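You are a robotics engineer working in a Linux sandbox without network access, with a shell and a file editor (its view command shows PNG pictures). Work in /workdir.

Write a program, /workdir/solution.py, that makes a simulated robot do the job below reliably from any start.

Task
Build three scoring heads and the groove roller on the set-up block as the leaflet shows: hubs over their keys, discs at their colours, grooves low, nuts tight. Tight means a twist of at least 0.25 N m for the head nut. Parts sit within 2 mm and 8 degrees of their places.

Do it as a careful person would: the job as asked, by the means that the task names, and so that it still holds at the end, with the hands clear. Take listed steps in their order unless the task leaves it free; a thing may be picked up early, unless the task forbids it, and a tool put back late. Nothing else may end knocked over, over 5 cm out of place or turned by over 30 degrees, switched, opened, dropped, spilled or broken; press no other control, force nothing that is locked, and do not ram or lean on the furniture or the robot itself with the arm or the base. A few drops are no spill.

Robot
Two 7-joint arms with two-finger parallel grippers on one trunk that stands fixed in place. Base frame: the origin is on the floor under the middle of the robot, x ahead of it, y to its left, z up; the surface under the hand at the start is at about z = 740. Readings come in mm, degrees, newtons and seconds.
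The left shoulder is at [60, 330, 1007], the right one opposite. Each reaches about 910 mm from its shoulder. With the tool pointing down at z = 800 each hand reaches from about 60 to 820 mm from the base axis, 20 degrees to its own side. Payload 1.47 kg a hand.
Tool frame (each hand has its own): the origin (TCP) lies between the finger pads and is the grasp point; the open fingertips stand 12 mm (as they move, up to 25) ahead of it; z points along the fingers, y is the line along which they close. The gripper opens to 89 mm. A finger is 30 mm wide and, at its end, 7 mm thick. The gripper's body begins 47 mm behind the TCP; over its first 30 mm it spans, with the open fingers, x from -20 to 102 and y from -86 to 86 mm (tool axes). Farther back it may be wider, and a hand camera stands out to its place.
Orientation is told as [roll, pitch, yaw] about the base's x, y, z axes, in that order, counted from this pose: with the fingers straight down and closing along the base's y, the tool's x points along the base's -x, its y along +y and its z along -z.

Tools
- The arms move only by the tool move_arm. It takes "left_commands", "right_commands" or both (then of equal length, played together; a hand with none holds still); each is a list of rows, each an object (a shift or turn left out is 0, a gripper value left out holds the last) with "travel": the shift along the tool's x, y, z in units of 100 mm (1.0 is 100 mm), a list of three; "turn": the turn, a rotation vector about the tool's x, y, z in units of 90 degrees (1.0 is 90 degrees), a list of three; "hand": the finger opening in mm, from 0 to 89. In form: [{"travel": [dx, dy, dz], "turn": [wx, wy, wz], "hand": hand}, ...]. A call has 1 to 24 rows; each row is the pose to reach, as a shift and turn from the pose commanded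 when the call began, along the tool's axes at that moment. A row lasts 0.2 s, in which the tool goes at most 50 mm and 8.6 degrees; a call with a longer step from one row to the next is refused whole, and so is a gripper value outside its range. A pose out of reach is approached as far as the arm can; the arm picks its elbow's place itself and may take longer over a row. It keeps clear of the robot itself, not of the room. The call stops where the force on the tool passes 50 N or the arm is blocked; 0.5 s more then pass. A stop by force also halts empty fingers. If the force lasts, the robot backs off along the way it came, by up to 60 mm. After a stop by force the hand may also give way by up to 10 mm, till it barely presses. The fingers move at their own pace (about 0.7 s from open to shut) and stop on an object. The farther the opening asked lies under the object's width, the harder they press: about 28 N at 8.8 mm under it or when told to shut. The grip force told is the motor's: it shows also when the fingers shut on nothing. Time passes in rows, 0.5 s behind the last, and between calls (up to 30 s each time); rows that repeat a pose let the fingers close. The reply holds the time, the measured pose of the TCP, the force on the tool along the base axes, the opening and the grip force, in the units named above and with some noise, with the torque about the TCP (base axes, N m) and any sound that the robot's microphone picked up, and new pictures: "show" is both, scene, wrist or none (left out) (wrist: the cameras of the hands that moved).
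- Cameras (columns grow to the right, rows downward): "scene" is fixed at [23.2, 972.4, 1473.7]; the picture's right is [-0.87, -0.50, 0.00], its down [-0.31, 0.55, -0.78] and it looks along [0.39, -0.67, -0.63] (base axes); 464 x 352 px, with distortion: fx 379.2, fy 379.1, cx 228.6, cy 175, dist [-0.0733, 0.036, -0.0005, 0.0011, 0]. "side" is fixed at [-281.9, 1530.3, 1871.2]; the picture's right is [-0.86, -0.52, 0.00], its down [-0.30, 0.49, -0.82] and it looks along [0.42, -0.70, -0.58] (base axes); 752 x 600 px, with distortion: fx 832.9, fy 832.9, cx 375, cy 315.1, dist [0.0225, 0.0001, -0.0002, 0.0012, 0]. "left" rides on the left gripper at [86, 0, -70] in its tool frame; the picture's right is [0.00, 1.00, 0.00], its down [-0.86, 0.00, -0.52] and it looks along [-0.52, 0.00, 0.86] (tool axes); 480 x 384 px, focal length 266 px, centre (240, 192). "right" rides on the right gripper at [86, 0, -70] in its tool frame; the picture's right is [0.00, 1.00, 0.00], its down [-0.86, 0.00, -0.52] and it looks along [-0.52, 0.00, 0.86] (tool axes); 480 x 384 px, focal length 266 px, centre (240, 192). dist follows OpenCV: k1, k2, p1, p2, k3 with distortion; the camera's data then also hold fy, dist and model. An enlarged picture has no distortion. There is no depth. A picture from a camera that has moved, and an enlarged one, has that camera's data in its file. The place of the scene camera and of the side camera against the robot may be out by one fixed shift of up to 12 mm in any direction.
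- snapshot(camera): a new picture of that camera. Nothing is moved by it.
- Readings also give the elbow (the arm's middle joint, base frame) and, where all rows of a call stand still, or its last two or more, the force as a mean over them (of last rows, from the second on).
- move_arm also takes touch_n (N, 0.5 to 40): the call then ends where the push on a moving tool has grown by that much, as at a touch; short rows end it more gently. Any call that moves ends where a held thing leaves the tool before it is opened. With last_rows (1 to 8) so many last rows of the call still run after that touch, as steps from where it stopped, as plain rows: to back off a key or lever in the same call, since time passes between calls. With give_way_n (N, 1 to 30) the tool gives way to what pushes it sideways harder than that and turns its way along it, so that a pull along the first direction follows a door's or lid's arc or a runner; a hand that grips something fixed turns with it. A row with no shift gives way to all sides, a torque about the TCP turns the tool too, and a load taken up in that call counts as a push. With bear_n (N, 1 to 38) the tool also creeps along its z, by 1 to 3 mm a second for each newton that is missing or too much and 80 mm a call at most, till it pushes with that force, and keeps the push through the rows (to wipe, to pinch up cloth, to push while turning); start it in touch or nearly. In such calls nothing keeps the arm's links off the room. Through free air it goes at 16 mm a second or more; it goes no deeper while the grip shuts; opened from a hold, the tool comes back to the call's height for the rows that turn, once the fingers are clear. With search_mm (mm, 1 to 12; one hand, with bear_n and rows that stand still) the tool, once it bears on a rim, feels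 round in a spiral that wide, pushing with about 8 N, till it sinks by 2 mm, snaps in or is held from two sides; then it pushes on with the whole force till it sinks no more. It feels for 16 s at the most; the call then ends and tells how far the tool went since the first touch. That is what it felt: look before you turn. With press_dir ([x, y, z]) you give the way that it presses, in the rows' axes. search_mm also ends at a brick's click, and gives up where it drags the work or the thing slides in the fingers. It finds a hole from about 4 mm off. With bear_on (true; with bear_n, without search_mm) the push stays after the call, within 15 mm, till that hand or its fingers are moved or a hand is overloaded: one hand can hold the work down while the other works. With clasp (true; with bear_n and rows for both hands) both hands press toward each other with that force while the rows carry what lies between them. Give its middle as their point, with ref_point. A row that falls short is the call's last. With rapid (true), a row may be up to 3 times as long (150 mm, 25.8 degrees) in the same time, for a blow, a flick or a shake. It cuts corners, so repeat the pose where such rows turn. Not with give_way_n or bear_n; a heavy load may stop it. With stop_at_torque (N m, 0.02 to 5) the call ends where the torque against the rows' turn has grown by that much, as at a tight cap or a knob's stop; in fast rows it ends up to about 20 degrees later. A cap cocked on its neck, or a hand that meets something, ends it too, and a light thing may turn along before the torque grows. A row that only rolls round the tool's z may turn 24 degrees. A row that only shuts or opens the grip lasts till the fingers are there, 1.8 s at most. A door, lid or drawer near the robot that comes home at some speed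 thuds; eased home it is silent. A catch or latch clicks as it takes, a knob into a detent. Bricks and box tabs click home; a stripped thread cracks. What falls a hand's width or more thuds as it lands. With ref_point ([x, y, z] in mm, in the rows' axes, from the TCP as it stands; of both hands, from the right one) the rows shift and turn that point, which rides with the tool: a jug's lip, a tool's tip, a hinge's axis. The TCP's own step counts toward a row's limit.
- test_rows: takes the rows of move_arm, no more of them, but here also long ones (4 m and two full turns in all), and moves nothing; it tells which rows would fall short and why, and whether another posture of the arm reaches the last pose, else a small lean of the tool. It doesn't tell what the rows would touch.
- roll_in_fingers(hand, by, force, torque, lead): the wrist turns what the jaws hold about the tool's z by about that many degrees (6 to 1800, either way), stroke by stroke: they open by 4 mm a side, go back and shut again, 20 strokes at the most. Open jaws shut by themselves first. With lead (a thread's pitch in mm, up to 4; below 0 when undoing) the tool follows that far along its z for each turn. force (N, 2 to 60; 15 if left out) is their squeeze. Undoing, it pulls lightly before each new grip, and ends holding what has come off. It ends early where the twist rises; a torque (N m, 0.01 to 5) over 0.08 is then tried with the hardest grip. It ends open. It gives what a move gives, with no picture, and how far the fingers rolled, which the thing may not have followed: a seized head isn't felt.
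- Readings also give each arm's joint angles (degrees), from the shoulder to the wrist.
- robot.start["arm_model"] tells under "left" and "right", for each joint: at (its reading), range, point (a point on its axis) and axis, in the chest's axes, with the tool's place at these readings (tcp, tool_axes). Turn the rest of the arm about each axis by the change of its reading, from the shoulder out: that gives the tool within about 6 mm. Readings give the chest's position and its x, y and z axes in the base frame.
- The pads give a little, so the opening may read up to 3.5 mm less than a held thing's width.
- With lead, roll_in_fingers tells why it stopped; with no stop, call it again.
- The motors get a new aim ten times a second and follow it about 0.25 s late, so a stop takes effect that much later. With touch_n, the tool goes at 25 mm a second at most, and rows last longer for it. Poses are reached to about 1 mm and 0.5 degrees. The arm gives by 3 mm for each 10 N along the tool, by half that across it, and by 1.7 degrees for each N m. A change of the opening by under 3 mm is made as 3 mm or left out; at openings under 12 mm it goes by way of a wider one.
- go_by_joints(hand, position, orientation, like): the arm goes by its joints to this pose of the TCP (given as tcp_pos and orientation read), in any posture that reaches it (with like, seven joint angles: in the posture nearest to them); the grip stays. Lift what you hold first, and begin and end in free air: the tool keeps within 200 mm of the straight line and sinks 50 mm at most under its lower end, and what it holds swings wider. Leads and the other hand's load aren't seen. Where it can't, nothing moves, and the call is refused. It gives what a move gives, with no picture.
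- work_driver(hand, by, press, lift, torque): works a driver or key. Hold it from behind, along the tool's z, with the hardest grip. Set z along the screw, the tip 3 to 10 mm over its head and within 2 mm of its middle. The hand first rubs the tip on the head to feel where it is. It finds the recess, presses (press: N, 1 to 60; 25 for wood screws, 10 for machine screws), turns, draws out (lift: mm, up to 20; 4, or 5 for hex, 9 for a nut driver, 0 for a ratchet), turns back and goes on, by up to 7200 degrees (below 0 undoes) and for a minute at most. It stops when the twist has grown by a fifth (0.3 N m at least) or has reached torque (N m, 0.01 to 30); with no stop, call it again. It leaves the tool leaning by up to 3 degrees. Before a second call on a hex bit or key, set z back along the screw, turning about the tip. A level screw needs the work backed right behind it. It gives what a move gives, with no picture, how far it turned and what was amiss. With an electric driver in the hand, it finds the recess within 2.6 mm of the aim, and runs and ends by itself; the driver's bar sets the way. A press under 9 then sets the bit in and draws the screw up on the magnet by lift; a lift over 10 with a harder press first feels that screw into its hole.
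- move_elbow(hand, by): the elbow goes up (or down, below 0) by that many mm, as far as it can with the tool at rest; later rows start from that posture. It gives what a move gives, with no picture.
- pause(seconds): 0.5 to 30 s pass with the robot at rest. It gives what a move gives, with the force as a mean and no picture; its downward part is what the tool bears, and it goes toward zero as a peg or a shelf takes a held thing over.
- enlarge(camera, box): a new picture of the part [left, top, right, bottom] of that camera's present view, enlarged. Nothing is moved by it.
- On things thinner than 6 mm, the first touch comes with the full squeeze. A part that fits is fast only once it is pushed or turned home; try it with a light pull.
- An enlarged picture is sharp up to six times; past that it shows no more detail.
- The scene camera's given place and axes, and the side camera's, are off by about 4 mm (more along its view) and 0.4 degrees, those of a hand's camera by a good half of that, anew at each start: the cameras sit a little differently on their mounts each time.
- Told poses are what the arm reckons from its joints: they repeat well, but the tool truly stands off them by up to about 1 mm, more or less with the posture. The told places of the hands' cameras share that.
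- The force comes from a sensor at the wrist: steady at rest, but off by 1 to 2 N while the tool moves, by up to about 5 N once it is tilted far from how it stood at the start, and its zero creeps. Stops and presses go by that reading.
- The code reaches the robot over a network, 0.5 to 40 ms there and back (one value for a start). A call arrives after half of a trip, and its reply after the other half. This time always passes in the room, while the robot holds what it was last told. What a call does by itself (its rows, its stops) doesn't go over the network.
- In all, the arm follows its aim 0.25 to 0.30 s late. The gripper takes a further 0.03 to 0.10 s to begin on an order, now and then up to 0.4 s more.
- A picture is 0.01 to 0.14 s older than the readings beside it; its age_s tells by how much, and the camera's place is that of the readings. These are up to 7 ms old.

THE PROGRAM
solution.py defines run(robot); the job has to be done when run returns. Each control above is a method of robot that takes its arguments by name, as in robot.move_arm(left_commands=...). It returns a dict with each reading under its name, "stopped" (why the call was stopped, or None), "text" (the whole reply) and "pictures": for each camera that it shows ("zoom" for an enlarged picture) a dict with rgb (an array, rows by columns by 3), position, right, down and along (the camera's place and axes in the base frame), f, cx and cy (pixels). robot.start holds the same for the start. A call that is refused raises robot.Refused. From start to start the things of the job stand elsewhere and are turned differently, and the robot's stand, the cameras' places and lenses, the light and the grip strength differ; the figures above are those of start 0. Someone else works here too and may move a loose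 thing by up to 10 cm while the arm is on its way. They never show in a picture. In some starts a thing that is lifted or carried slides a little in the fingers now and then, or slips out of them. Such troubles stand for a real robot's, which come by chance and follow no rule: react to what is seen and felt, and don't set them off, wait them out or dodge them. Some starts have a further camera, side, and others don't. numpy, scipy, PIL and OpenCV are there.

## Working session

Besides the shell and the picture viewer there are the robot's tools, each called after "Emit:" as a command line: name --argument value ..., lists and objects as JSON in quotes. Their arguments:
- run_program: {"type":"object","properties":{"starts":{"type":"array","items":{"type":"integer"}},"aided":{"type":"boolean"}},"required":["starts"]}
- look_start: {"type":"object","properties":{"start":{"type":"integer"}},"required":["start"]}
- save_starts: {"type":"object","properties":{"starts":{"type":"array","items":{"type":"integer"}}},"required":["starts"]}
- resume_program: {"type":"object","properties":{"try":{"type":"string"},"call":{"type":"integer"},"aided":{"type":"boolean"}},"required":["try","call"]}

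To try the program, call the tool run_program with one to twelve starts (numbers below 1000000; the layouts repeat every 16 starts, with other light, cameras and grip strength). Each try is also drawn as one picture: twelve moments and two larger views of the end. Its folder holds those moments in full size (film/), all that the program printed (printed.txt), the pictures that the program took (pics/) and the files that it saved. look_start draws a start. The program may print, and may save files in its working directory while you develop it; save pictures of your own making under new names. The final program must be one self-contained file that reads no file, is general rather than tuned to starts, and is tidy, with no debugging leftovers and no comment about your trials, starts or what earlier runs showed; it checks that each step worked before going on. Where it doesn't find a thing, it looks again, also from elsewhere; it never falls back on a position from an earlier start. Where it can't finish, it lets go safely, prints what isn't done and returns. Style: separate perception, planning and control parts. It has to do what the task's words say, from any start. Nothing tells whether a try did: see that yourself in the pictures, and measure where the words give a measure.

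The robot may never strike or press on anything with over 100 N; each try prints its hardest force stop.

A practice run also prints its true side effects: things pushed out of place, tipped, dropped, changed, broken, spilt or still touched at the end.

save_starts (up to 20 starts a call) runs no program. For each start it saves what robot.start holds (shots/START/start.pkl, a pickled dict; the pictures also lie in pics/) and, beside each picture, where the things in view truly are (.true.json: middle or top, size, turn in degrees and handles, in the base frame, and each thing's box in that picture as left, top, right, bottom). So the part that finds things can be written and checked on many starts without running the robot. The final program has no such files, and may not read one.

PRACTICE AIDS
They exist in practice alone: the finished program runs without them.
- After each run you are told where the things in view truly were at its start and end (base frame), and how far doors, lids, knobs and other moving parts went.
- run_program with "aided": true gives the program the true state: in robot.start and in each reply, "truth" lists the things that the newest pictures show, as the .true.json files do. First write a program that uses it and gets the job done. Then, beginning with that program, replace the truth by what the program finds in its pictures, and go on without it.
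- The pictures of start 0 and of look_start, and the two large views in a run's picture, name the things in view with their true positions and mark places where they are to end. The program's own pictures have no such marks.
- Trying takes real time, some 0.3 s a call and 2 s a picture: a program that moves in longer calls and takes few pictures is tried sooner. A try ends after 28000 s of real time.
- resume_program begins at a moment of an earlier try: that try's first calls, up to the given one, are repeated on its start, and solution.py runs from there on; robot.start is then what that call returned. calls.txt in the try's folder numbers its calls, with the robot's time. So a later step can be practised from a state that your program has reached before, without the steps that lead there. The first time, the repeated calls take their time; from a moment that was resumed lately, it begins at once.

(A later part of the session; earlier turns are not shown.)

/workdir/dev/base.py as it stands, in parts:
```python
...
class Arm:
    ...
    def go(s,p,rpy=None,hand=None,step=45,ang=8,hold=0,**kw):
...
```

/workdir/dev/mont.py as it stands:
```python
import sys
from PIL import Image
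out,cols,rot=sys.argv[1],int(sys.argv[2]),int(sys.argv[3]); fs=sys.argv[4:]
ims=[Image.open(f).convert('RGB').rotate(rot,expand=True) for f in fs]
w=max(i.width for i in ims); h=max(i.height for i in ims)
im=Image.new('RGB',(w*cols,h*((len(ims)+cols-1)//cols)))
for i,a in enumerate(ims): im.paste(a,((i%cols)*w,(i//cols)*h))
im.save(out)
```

View /tmp/a.png

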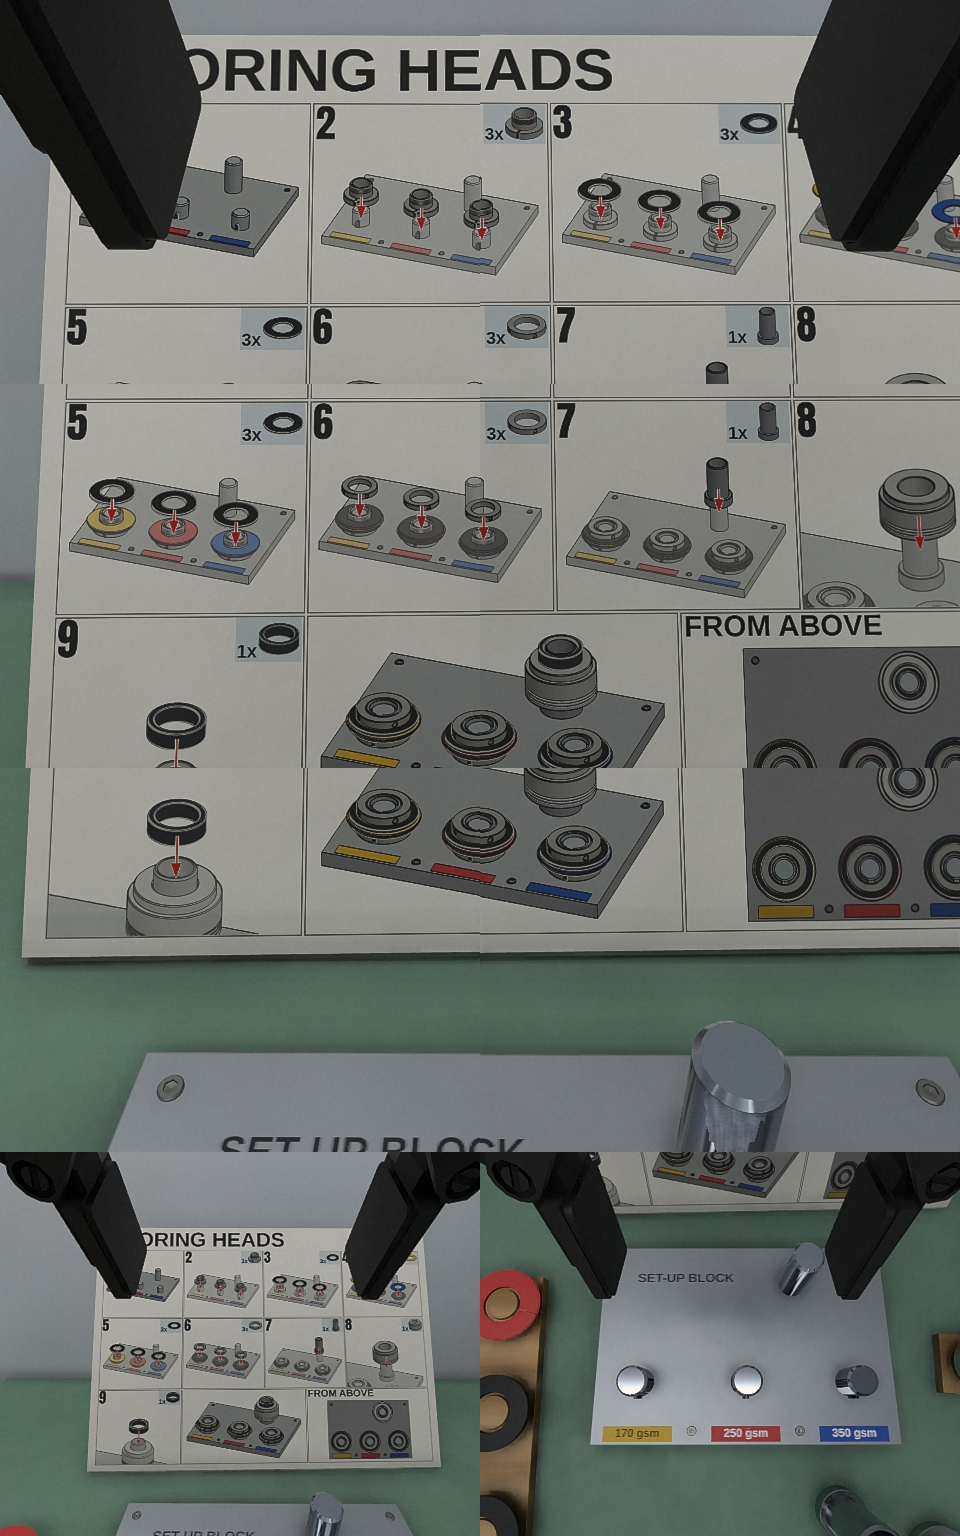

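```bash
cd /workdir; cat dev/base.py > solution.py; cat >> solution.py <<'E'
def proj(pic,P):
    d=np.array(P,float)-pic['position']
    z=d@pic['along']; return np.array([pic['cx']+pic['f']*(d@pic['right'])/z, pic['cy']+pic['f']*(d@pic['down'])/z]),z
def zoom(robot,side,pic,P,half):
    uv,z=proj(pic,P); h=max(32,half*pic['f']/z); w=h*1.25
    u=np.clip(uv[0],w,480-w); v=np.clip(uv[1],h,384-h)
    return robot.enlarge(camera=side,box=[int(u-w),int(v-h),int(u+w),int(v+h)])['pictures']['zoom']
def run(robot):
    L=Arm(robot,'left'); R=Arm(robot,'right')
    r=L.go([610,240,1000],[0,-35,0],show='wrist')
    for (u,v) in [(335,265),(270,265),(195,265),(130,265),(335,190),(270,190),(190,190),(120,190),(335,115),(235,115),(130,115)]:
        robot.enlarge(camera='left', box=[u-50,v-40,u+50,v+40])
    r=L.go([620,240,1060],[0,-45,0],show='wrist')
    robot.enlarge(camera='left', box=[80,150,240,278])
    robot.enlarge(camera='left', box=[240,150,400,278])
    # pegs obliquely
    r=L.go([560,240,860],[0,-10,0],show='wrist'); pic=r['pictures']['left']
    for P in ([548,155,765],[548,235,765],[548,320,765],[635,190,780]):
        zoom(robot,'left',pic,P,30)
    r=L.go([470,120,870],[0,-10,0],show='wrist'); pic=r['pictures']['left']
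    for P in ([437,140,773],[403,60,754]):
        zoom(robot,'left',pic,P,45)
    r=L.go([580,480,860],[0,-10,0],show='wrist'); pic=r['pictures']['left']
    for P in ([619,445,758],[521,439,759]):
        zoom(robot,'left',pic,P,45)
    r=R.go([540,-60,850],[0,-10,0],show='wrist'); pic=r['pictures']['right']
    for P in ([563,6,761],[556,-64,761],[470,-59,754]):
        zoom(robot,'right',pic,P,35)
    r=R.go([620,-180,850],[0,-15,0],show='wrist'); pic=r['pictures']['right']
    for P in ([656,-142,760],[695,-237,746]):
        zoom(robot,'right',pic,P,40)
E
```

```text
(no output)
```

Emit:
run_program --starts '[0]'

```text
start 0: the program ran to its end; ended at 14 s after 33 calls; force stops 0; side effects: none; picture: runs/004_start0/film.png
truly, at the start (base frame, mm): head hub middle [403.0, 60.0, 754.0], turned -109.0 degrees; head washer middle [412.0, 629.0, 759.0], turned -87.0 degrees; yellow head disc middle [613.0, 543.0, 758.0], turned -87.0 degrees; head washer middle [418.0, 531.0, 759.0], turned -87.0 degrees; head hub middle [470.0, -59.0, 754.0], turned 20.0 degrees; head washer middle [423.0, 433.0, 759.0], turned -87.0 degrees; red head disc middle [619.0, 445.0, 758.0], turned -17.0 degrees; head washer middle [510.0, 635.0, 759.0], turned -87.0 degrees; head hub middle [428.0, -138.0, 754.0], turned 105.0 degrees; head washer middle [516.0, 537.0, 759.0], turned -87.0 degrees; blue head disc middle [608.0, 640.0, 758.0], turned 53.0 degrees; head washer middle [521.0, 439.0, 759.0], turned -87.0 degrees; bearing sleeve middle [437.0, 140.0, 773.0], turned -160.0 degrees; groove roller middle [656.0, -142.0, 760.0], turned 128.0 degrees; end collar middle [695.0, -237.0, 746.0], turned -58.0 degrees; head nut middle [563.0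, 6.0, 761.0], turned -94.0 degrees
truly, at the end (base frame, mm): head hub middle [403.0, 60.0, 754.0], turned -109.0 degrees; head washer middle [412.0, 629.0, 759.0], turned -87.0 degrees; yellow head disc middle [613.0, 543.0, 758.0], turned -87.0 degrees; head washer middle [418.0, 531.0, 759.0], turned -87.0 degrees; head hub middle [470.0, -59.0, 754.0], turned 20.0 degrees; head washer middle [423.0, 433.0, 759.0], turned -87.0 degrees; red head disc middle [619.0, 445.0, 758.0], turned -17.0 degrees; head washer middle [510.0, 635.0, 759.0], turned -87.0 degrees; head hub middle [428.0, -138.0, 754.0], turned 105.0 degrees; head washer middle [516.0, 537.0, 759.0], turned -87.0 degrees; blue head disc middle [608.0, 640.0, 758.0], turned 53.0 degrees; head washer middle [521.0, 439.0, 759.0], turned -87.0 degrees; bearing sleeve middle [437.0, 140.0, 773.0], turned -160.0 degrees; groove roller middle [656.0, -142.0, 760.0], turned 128.0 degrees; end collar middle [695.0, -237.0, 746.0], turned -58.0 degrees; head nut middle [563.0, 6.0, 761.0], turned -94.0 degrees
```

```bash
cd /workdir/runs/004_start0/pics; ls *.png | tr '\n' ' '; python3 /workdir/dev/mont.py /tmp/a.png 4 180 00[2-9]_zoom.png 01[0-5]_zoom.png;  python3 /workdir/dev/mont.py /tmp/b.png 4 180 $(ls 01[6-9]*.png 02*.png 03*.png)
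```

```text
000_left.png 000_right.png 000_scene.png 000_side.png 001_left.png 002_zoom.png 003_zoom.png 004_zoom.png 005_zoom.png 006_zoom.png 007_zoom.png 008_zoom.png 009_zoom.png 010_zoom.png 011_zoom.png 012_zoom.png 013_left.png 014_zoom.png 015_zoom.png 016_left.png 017_zoom.png 018_zoom.png 019_zoom.png 020_zoom.png 021_left.png 023_zoom.png 024_zoom.png 025_left.png 026_zoom.png 027_zoom.png 028_right.png 030_zoom.png 031_zoom.png 032_zoom.png 033_right.png 034_zoom.png 035_zoom.png 
```

View /tmp/a.png

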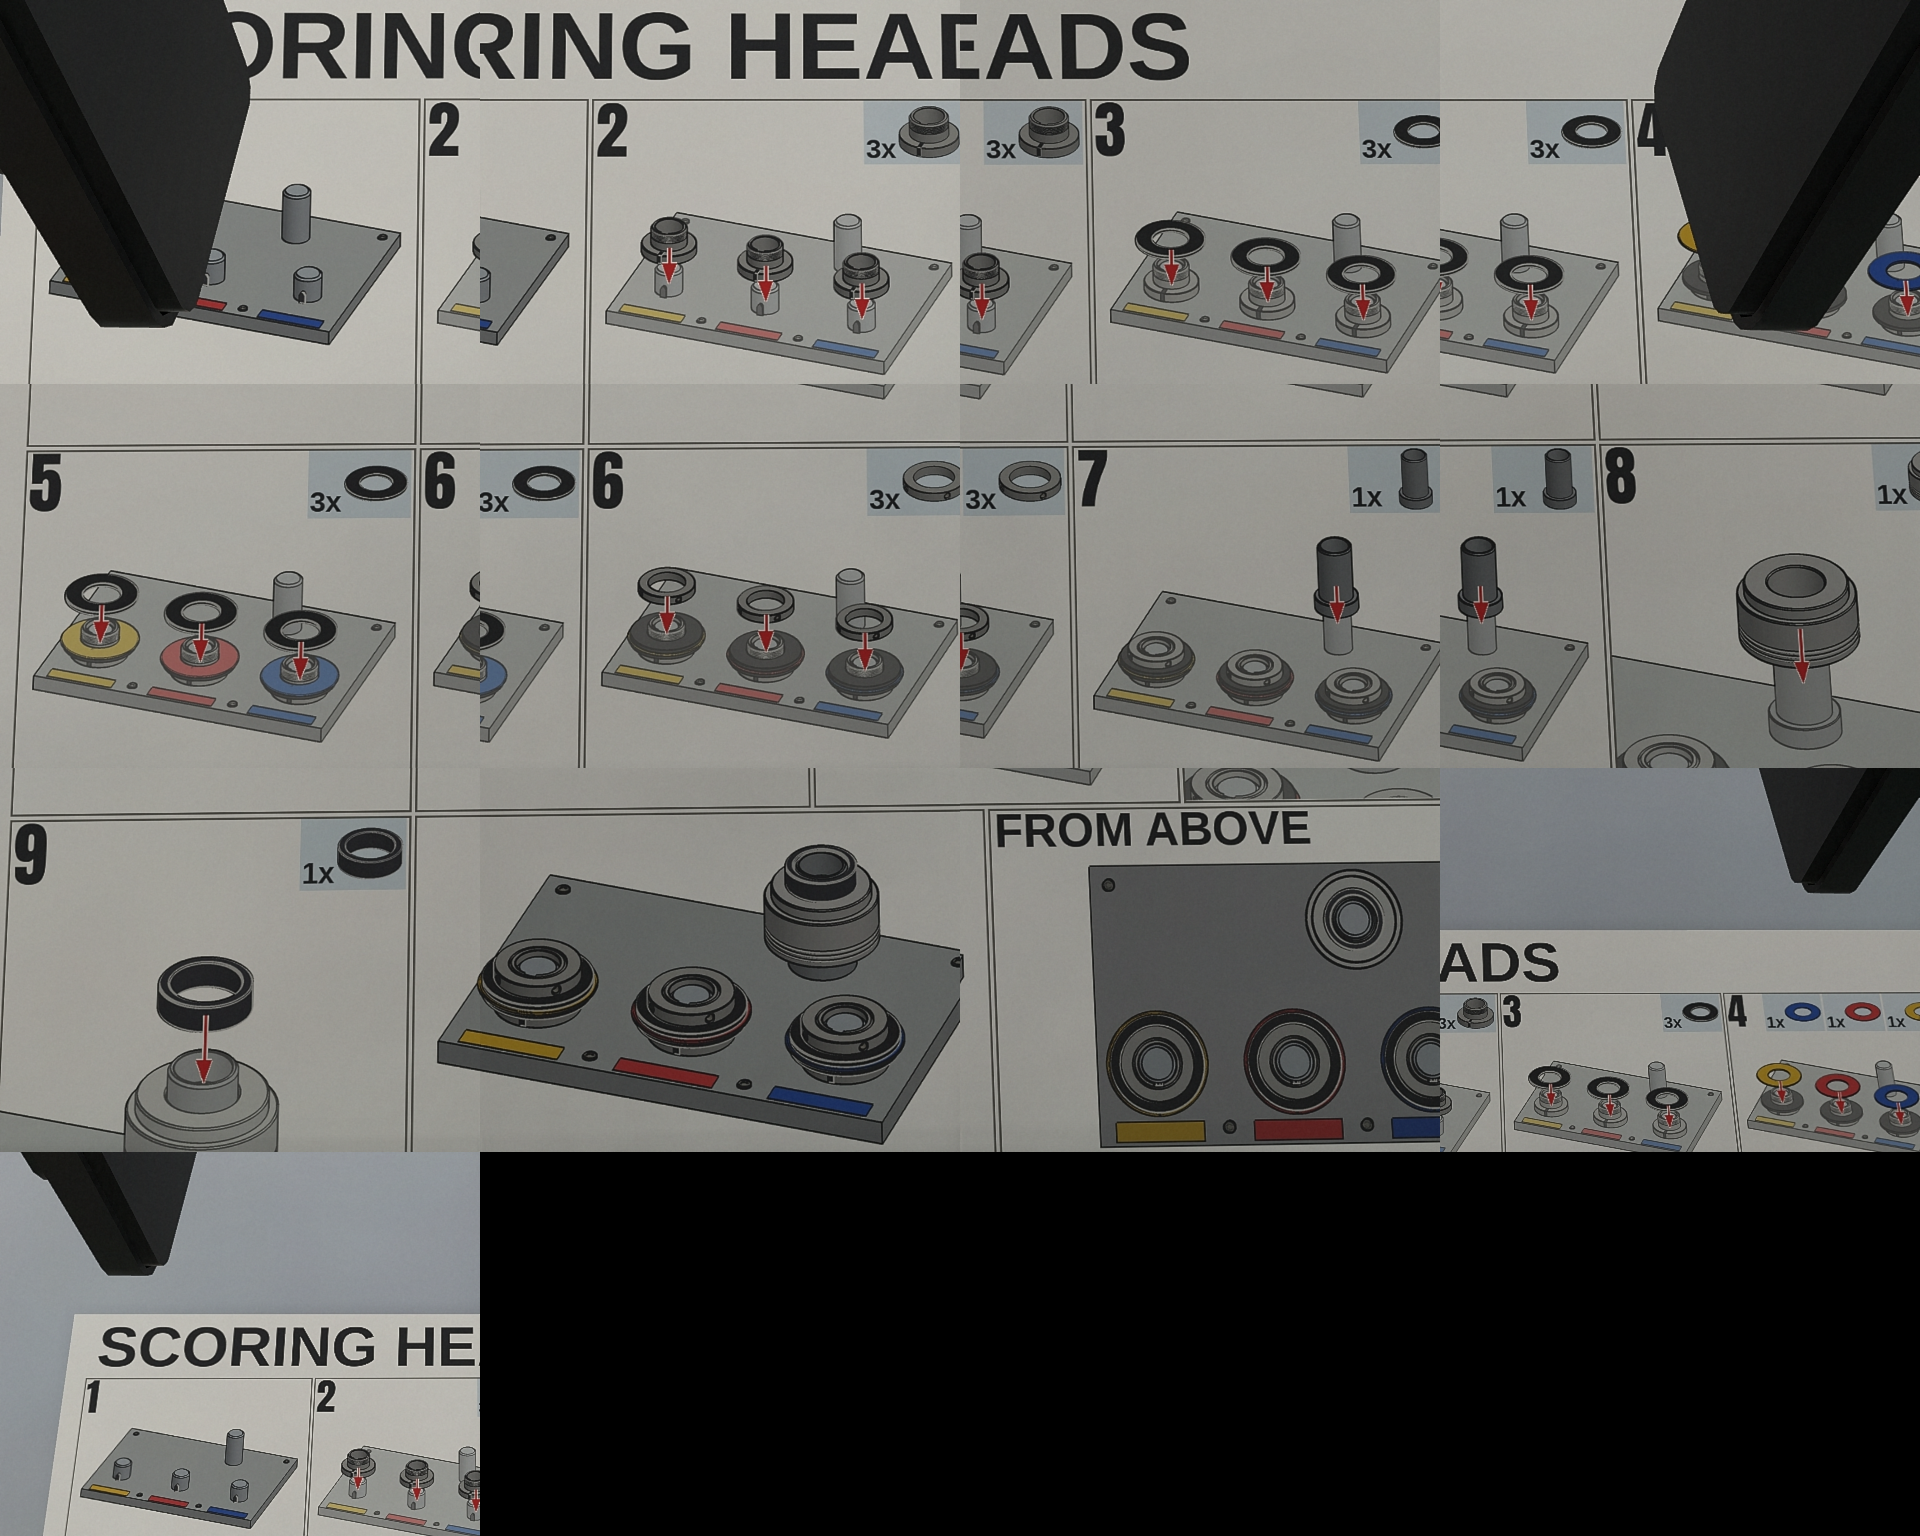

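View /tmp/b.png

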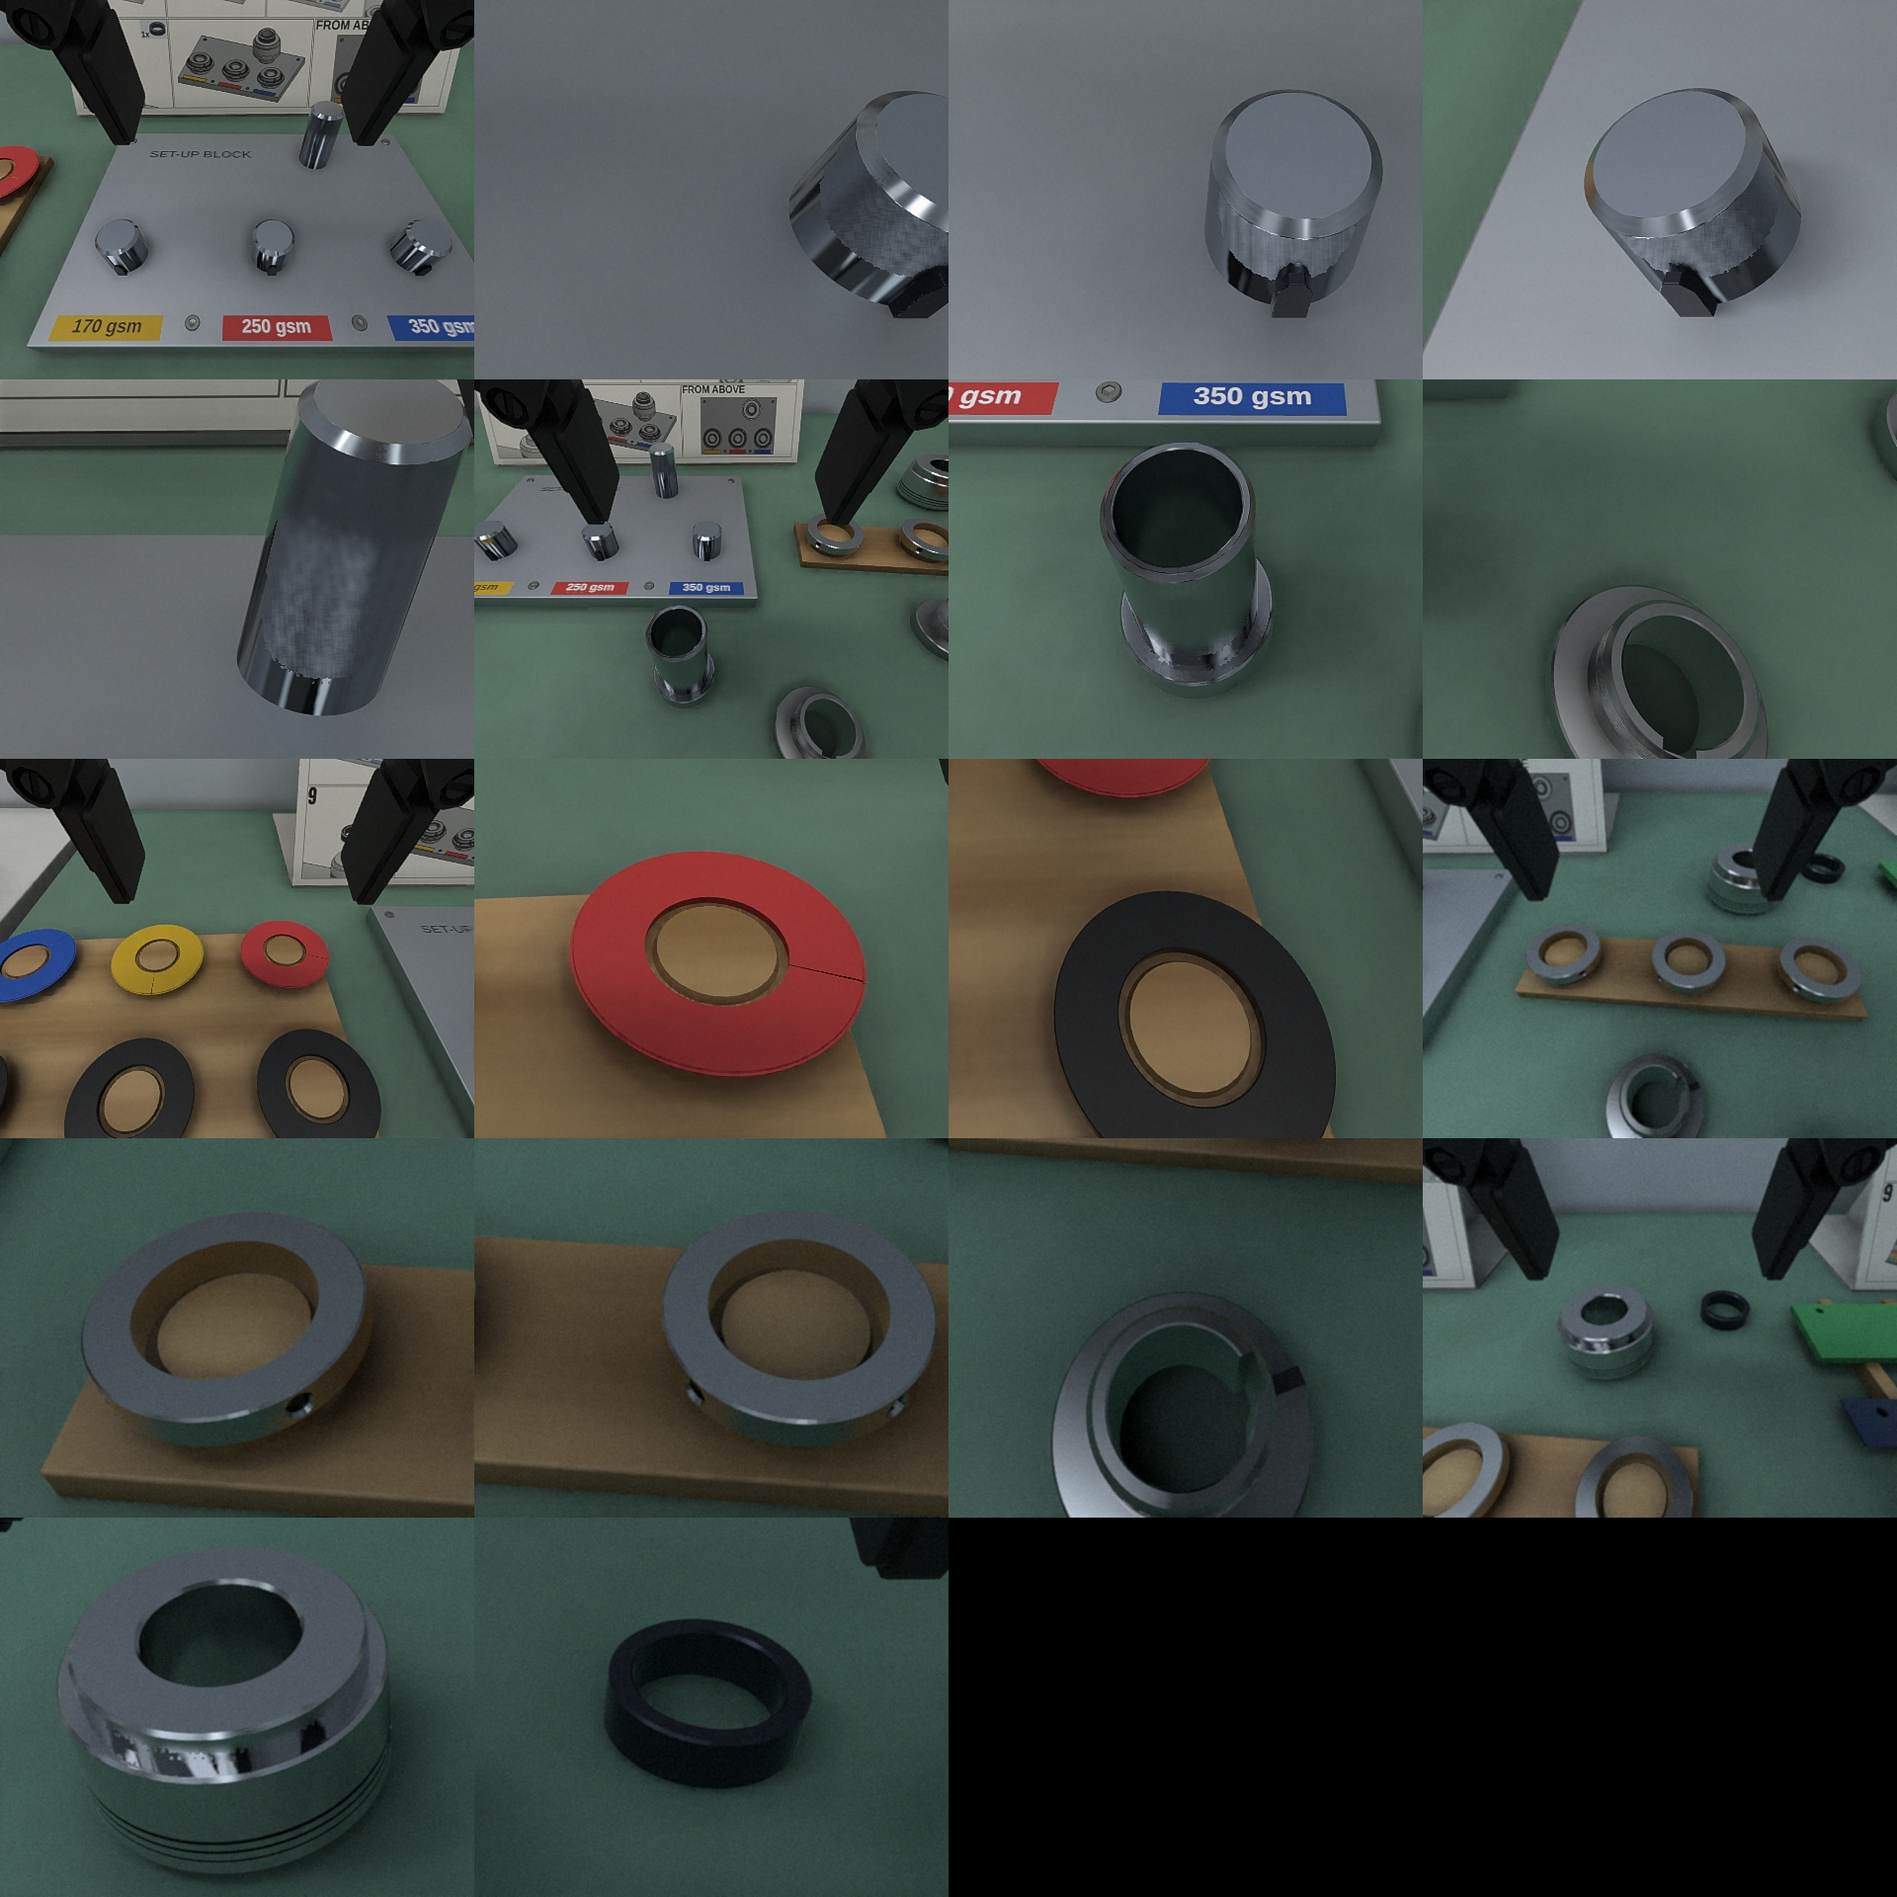

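```bash
cd /workdir; python3 -c "
import json,glob,pickle
for s in range(16):
    th={}
    for f in glob.glob(f'shots/{s}/pics/*.true.json'):
        for t in json.load(open(f))['things']:
            th[(t['name'],tuple(t['centre']))]=t
    d=pickle.load(open(f'shots/{s}/start.pkl','rb'))
    print('start',s,d['left_tcp_pos'],d['right_tcp_pos'],d['left_orientation'],d['chest position'],list(d['pictures']), d['pictures']['left']['f'], d['pictures']['left']['rgb'].shape)
    out={}
    for k in sorted(th):
        t=th[k]; out.setdefault(t['name'].replace('head ',''),[]).append('(%d,%d,%d y%d t%d)'%(*t['centre'],t['yaw'],t['tilt']))
    print('   ','; '.join(k+' '+''.join(v if k!='washer' else v[:1]) for k,v in out.items()))
    print('   ',sorted(set(tuple(t['size']) for t in th.values())))
"
```

```text
start 0 [406.6, 221.2, 1090.4] [422.7, -188.4, 1004.7] [0.0, 0.1, 0.1] [0.1, -0.1, 1007.2] ['scene', 'right', 'left', 'side'] 266.5 (384, 480, 3)
    bearing sleeve (437,140,773 y-160 t0); blue disc (608,640,758 y53 t0); end collar (695,-237,746 y-58 t0); groove roller (656,-142,760 y128 t0); hub (403,60,754 y-109 t0)(428,-138,754 y105 t0)(470,-59,754 y20 t0); nut (563,6,761 y-94 t0); washer (412,629,759 y-87 t0); red disc (619,445,758 y-17 t0); yellow disc (613,543,758 y-87 t0)
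    [(40.0, 40.0, 66.0), (42.0, 42.0, 13.0), (51.0, 51.0, 8.0), (51.0, 51.0, 28.0), (65.0, 65.0, 4.0), (67.0, 67.0, 40.0), (69.0, 69.0, 2.0)]
start 1 [420.3, 194.4, 1056.1] [401.1, -231.0, 1088.1] [0.0, 0.0, 0.0] [0.1, -0.0, 1007.1] ['scene', 'right', 'left', 'side'] 266.5 (384, 480, 3)
    bearing sleeve (538,113,773 y39 t0); blue disc (732,590,758 y49 t0); end collar (861,-213,746 y-82 t0); groove roller (742,-158,760 y-75 t0); hub (528,-232,754 y-70 t0)(533,-4,754 y-87 t0)(553,-144,754 y-159 t0); nut (645,-42,761 y-90 t0); washer (533,396,759 y-91 t0); red disc (729,394,758 y-21 t0); yellow disc (730,492,758 y-91 t0)
    [(40.0, 40.0, 66.0), (42.0, 42.0, 13.0), (51.0, 51.0, 8.0), (51.0, 51.0, 28.0), (65.0, 65.0, 4.0), (67.0, 67.0, 40.0), (69.0, 69.0, 2.0)]
start 2 [447.4, 118.1, 1051.9] [349.4, -303.4, 1100.5] [0.0, 0.0, 0.0] [-0.0, 0.0, 1007.1] ['scene', 'right', 'left', 'side'] 266.5 (384, 480, 3)
    bearing sleeve (464,13,773 y-136 t0); blue disc (660,493,758 y50 t0); end collar (852,-341,746 y92 t0); groove roller (873,-210,760 y155 t0); hub (471,-66,754 y153 t0)(493,-206,754 y134 t0)(557,-376,754 y13 t0); nut (695,-122,761 y-88 t0); washer (464,493,759 y-90 t0); red disc (661,297,758 y-20 t0); yellow disc (661,395,758 y-90 t0)
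    [(40.0, 40.0, 66.0), (42.0, 42.0, 13.0), (51.0, 51.0, 8.0), (51.0, 51.0, 28.0), (65.0, 65.0, 4.0), (67.0, 67.0, 40.0), (69.0, 69.0, 2.0)]
start 3 [361.9, 150.7, 1097.5] [395.7, -241.3, 1101.5] [-0.1, 0.0, 0.0] [0.0, -0.0, 1006.9] ['scene', 'right', 'left', 'side'] 266.5 (384, 480, 3)
    bearing sleeve (603,-228,773 y-121 t0); blue disc (586,628,758 y48 t0); end collar (687,-168,746 y-121 t0); groove roller (616,8,760 y-67 t0); hub (363,110,754 y143 t0)(368,3,754 y45 t0)(377,-170,754 y95 t0); nut (520,15,761 y-100 t0); washer (382,440,759 y-92 t0); red disc (578,432,758 y-22 t0); yellow disc (582,530,758 y-92 t0)
    [(40.0, 40.0, 66.0), (42.0, 42.0, 13.0), (51.0, 51.0, 8.0), (51.0, 51.0, 28.0), (65.0, 65.0, 4.0), (67.0, 67.0, 40.0), (69.0, 69.0, 2.0)]
start 4 [451.5, 104.0, 1057.0] [367.1, -281.2, 1105.9] [0.0, -0.1, 0.0] [-0.1, 0.0, 1007.1] ['scene', 'right', 'left', 'side'] 266.5 (384, 480, 3)
    bearing sleeve (672,-71,773 y-93 t0); blue disc (666,524,758 y48 t0); end collar (816,-168,746 y-140 t0); groove roller (692,-181,760 y-103 t0); hub (467,21,754 y-35 t0)(470,-214,754 y117 t0)(475,-316,754 y-175 t0); nut (595,-92,761 y-90 t0); washer (462,336,759 y-92 t0); red disc (658,328,758 y-22 t0); yellow disc (662,426,758 y-92 t0)
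    [(40.0, 40.0, 66.0), (42.0, 42.0, 13.0), (51.0, 51.0, 8.0), (51.0, 51.0, 28.0), (65.0, 65.0, 4.0), (67.0, 67.0, 40.0), (69.0, 69.0, 2.0)]
start 5 [432.9, 165.2, 1052.9] [421.2, -193.0, 1051.9] [0.1, -0.1, 0.0] [0.0, -0.1, 1007.1] ['scene', 'right', 'left', 'side'] 266.5 (384, 480, 3)
    bearing sleeve (538,206,773 y-69 t0); blue disc (719,576,758 y57 t0); end collar (721,-300,746 y-85 t0); groove roller (763,-97,760 y-123 t0); hub (477,-244,754 y146 t0)(513,6,754 y-31 t0)(530,-157,754 y-171 t0); nut (617,-52,761 y-78 t0); washer (524,554,759 y-83 t0); red disc (741,381,758 y-13 t0); yellow disc (730,479,758 y-83 t0)
    [(40.0, 40.0, 66.0), (42.0, 42.0, 13.0), (51.0, 51.0, 8.0), (51.0, 51.0, 28.0), (65.0, 65.0, 4.0), (67.0, 67.0, 40.0), (69.0, 69.0, 2.0)]
start 6 [374.0, 115.8, 1105.3] [408.9, -274.6, 1099.9] [-0.1, -0.1, -0.5] [0.1, 0.1, 1007.0] ['scene', 'right', 'left', 'side'] 266.5 (384, 480, 3)
    bearing sleeve (816,-127,773 y-43 t0); blue disc (594,511,758 y57 t0); end collar (611,-71,746 y-37 t0); groove roller (637,-193,760 y-115 t0); hub (417,-131,754 y-103 t0)(425,-28,754 y31 t0)(441,-215,754 y8 t0); nut (531,-92,761 y-91 t0); washer (400,487,759 y-83 t0); red disc (618,316,758 y-13 t0); yellow disc (606,414,758 y-83 t0)
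    [(40.0, 40.0, 66.0), (42.0, 42.0, 13.0), (51.0, 51.0, 8.0), (51.0, 51.0, 28.0), (65.0, 65.0, 4.0), (67.0, 67.0, 40.0), (69.0, 69.0, 2.0)]
start 7 [384.1, 76.5, 1068.0] [430.9, -363.8, 1033.4] [-0.1, 0.0, 0.1] [-0.0, 0.0, 1006.9] ['scene', 'right', 'left', 'side'] 266.5 (384, 480, 3)
    bearing sleeve (489,12,773 y137 t0); blue disc (719,456,758 y45 t0); end collar (893,-242,746 y68 t0); groove roller (699,-197,760 y74 t0); hub (461,-114,754 y137 t0)(465,-202,754 y-143 t0)(489,-336,754 y-145 t0); nut (607,-156,761 y-90 t0); washer (506,280,759 y-95 t0); red disc (701,261,758 y-25 t0); yellow disc (710,359,758 y-95 t0)
    [(40.0, 40.0, 66.0), (42.0, 42.0, 13.0), (51.0, 51.0, 8.0), (51.0, 51.0, 28.0), (65.0, 65.0, 4.0), (67.0, 67.0, 40.0), (69.0, 69.0, 2.0)]
start 8 [379.7, 95.4, 1105.7] [422.0, -189.0, 1011.7] [0.0, 0.0, 0.0] [-0.0, 0.1, 1007.0] ['scene', 'right', 'left', 'side'] 266.5 (384, 480, 3)
    bearing sleeve (797,-150,773 y-133 t0); blue disc (690,626,758 y51 t0); end collar (722,-138,746 y-168 t0); groove roller (733,-46,760 y-12 t0); hub (470,-85,754 y-63 t0)(483,-237,754 y-115 t0)(505,19,754 y162 t0); nut (617,17,761 y-88 t0); washer (494,624,759 y-89 t0); red disc (693,430,758 y-19 t0); yellow disc (691,528,758 y-89 t0)
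    [(40.0, 40.0, 66.0), (42.0, 42.0, 13.0), (51.0, 51.0, 8.0), (51.0, 51.0, 28.0), (65.0, 65.0, 4.0), (67.0, 67.0, 40.0), (69.0, 69.0, 2.0)]
start 9 [369.5, 131.2, 1093.9] [421.9, -189.4, 1085.6] [0.0, -0.1, -0.1] [0.1, -0.0, 1007.1] ['scene', 'right', 'left', 'side'] 266.5 (384, 480, 3)
    bearing sleeve (698,-53,773 y169 t0); blue disc (660,585,758 y55 t0); end collar (520,-88,746 y177 t0); groove roller (798,-161,760 y166 t0); hub (455,-60,754 y-176 t0)(474,62,754 y99 t0)(502,-228,754 y162 t0); nut (610,-25,761 y-95 t0); washer (464,569,759 y-85 t0); red disc (675,389,758 y-15 t0); yellow disc (668,487,758 y-85 t0)
    [(40.0, 40.0, 66.0), (42.0, 42.0, 13.0), (51.0, 51.0, 8.0), (51.0, 51.0, 28.0), (65.0, 65.0, 4.0), (67.0, 67.0, 40.0), (69.0, 69.0, 2.0)]
start 10 [456.8, 72.5, 1034.2] [369.1, -279.5, 1075.9] [0.0, 0.0, 0.0] [-0.1, -0.1, 1006.8] ['scene', 'right', 'left', 'side'] 266.5 (384, 480, 3)
    bearing sleeve (582,-378,773 y-166 t0); blue disc (674,470,758 y59 t0); end collar (834,-344,746 y9 t0); groove roller (719,-195,760 y-83 t0); hub (470,-225,754 y145 t0)(486,-88,754 y-148 t0)(499,-321,754 y-169 t0); nut (585,-120,761 y-90 t0); washer (481,439,759 y-81 t0); red disc (705,276,758 y-11 t0); yellow disc (690,373,758 y-81 t0)
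    [(40.0, 40.0, 66.0), (42.0, 42.0, 13.0), (51.0, 51.0, 8.0), (51.0, 51.0, 28.0), (65.0, 65.0, 4.0), (67.0, 67.0, 40.0), (69.0, 69.0, 2.0)]
start 11 [403.6, 226.3, 1096.6] [442.3, -136.6, 1060.5] [0.0, 0.0, 0.0] [-0.0, 0.0, 1007.1] ['scene', 'right', 'left', 'side'] 266.5 (384, 480, 3)
    bearing sleeve (408,-60,773 y154 t0); blue disc (607,688,758 y60 t0); end collar (746,-32,746 y71 t0); groove roller (646,54,760 y-95 t0); hub (399,-177,754 y65 t0)(409,129,754 y38 t0)(440,221,754 y-18 t0); nut (554,40,761 y-86 t0); washer (414,653,759 y-80 t0); red disc (641,495,758 y-10 t0); yellow disc (624,591,758 y-80 t0)
    [(40.0, 40.0, 66.0), (42.0, 42.0, 13.0), (51.0, 51.0, 8.0), (51.0, 51.0, 28.0), (65.0, 65.0, 4.0), (67.0, 67.0, 40.0), (69.0, 69.0, 2.0)]
start 12 [389.5, 41.2, 1100.7] [357.4, -397.2, 1090.6] [0.0, 0.0, 0.0] [0.0, -0.0, 1007.1] ['scene', 'right', 'left', 'side'] 266.5 (384, 480, 3)
    bearing sleeve (671,-399,773 y160 t0); blue disc (609,481,758 y48 t0); end collar (806,-221,746 y-62 t0); groove roller (640,-164,760 y-85 t0); hub (408,-71,754 y35 t0)(431,-227,754 y-60 t0)(433,-358,754 y-88 t0); nut (546,-175,761 y-100 t0); washer (406,293,759 y-92 t0); red disc (602,286,758 y-22 t0); yellow disc (606,384,758 y-92 t0)
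    [(40.0, 40.0, 66.0), (42.0, 42.0, 13.0), (51.0, 51.0, 8.0), (51.0, 51.0, 28.0), (65.0, 65.0, 4.0), (67.0, 67.0, 40.0), (69.0, 69.0, 2.0)]
start 13 [457.3, 217.9, 1074.1] [362.1, -148.6, 1107.2] [0.0, 0.0, 0.0] [-0.0, -0.0, 1006.9] ['scene', 'right', 'left', 'side'] 266.5 (384, 480, 3)
    bearing sleeve (531,253,773 y39 t0); blue disc (707,613,758 y49 t0); end collar (872,-192,746 y-63 t0); groove roller (751,-61,760 y-28 t0); hub (520,-236,754 y-178 t0)(520,-110,754 y-157 t0)(521,22,754 y-11 t0); nut (657,-6,761 y-95 t0); washer (508,420,759 y-91 t0); red disc (704,417,758 y-21 t0); yellow disc (705,515,758 y-91 t0)
    [(40.0, 40.0, 66.0), (42.0, 42.0, 13.0), (51.0, 51.0, 8.0), (51.0, 51.0, 28.0), (65.0, 65.0, 4.0), (67.0, 67.0, 40.0), (69.0, 69.0, 2.0)]
start 14 [445.0, 128.4, 1013.8] [445.1, -357.8, 1042.8] [0.0, -0.1, 0.0] [-0.1, -0.0, 1007.0] ['scene', 'right', 'left', 'side'] 266.5 (384, 480, 3)
    bearing sleeve (491,126,773 y16 t0); blue disc (698,457,758 y50 t0); end collar (715,-162,746 y36 t0); groove roller (857,-228,760 y158 t0); hub (450,-342,754 y83 t0)(485,-212,754 y-93 t0)(492,-92,754 y-123 t0); nut (600,-151,761 y-85 t0); washer (502,358,759 y-90 t0); red disc (699,261,758 y-20 t0); yellow disc (698,359,758 y-90 t0)
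    [(40.0, 40.0, 66.0), (42.0, 42.0, 13.0), (51.0, 51.0, 8.0), (51.0, 51.0, 28.0), (65.0, 65.0, 4.0), (67.0, 67.0, 40.0), (69.0, 69.0, 2.0)]
start 15 [442.5, 135.5, 1047.2] [418.7, -197.0, 1078.8] [0.0, 0.0, 0.0] [-0.1, 0.0, 1007.0] ['scene', 'right', 'left', 'side'] 266.5 (384, 480, 3)
    bearing sleeve (904,-154,773 y131 t0); blue disc (723,636,758 y52 t0); end collar (731,-180,746 y-119 t0); groove roller (783,-56,760 y2 t0); hub (518,-231,754 y-92 t0)(533,25,754 y105 t0)(545,-73,754 y-105 t0); nut (622,28,761 y-87 t0); washer (527,631,759 y-88 t0); red disc (729,440,758 y-18 t0); yellow disc (726,538,758 y-88 t0)
    [(40.0, 40.0, 66.0), (42.0, 42.0, 13.0), (51.0, 51.0, 8.0), (51.0, 51.0, 28.0), (65.0, 65.0, 4.0), (67.0, 67.0, 40.0), (69.0, 69.0, 2.0)]
```

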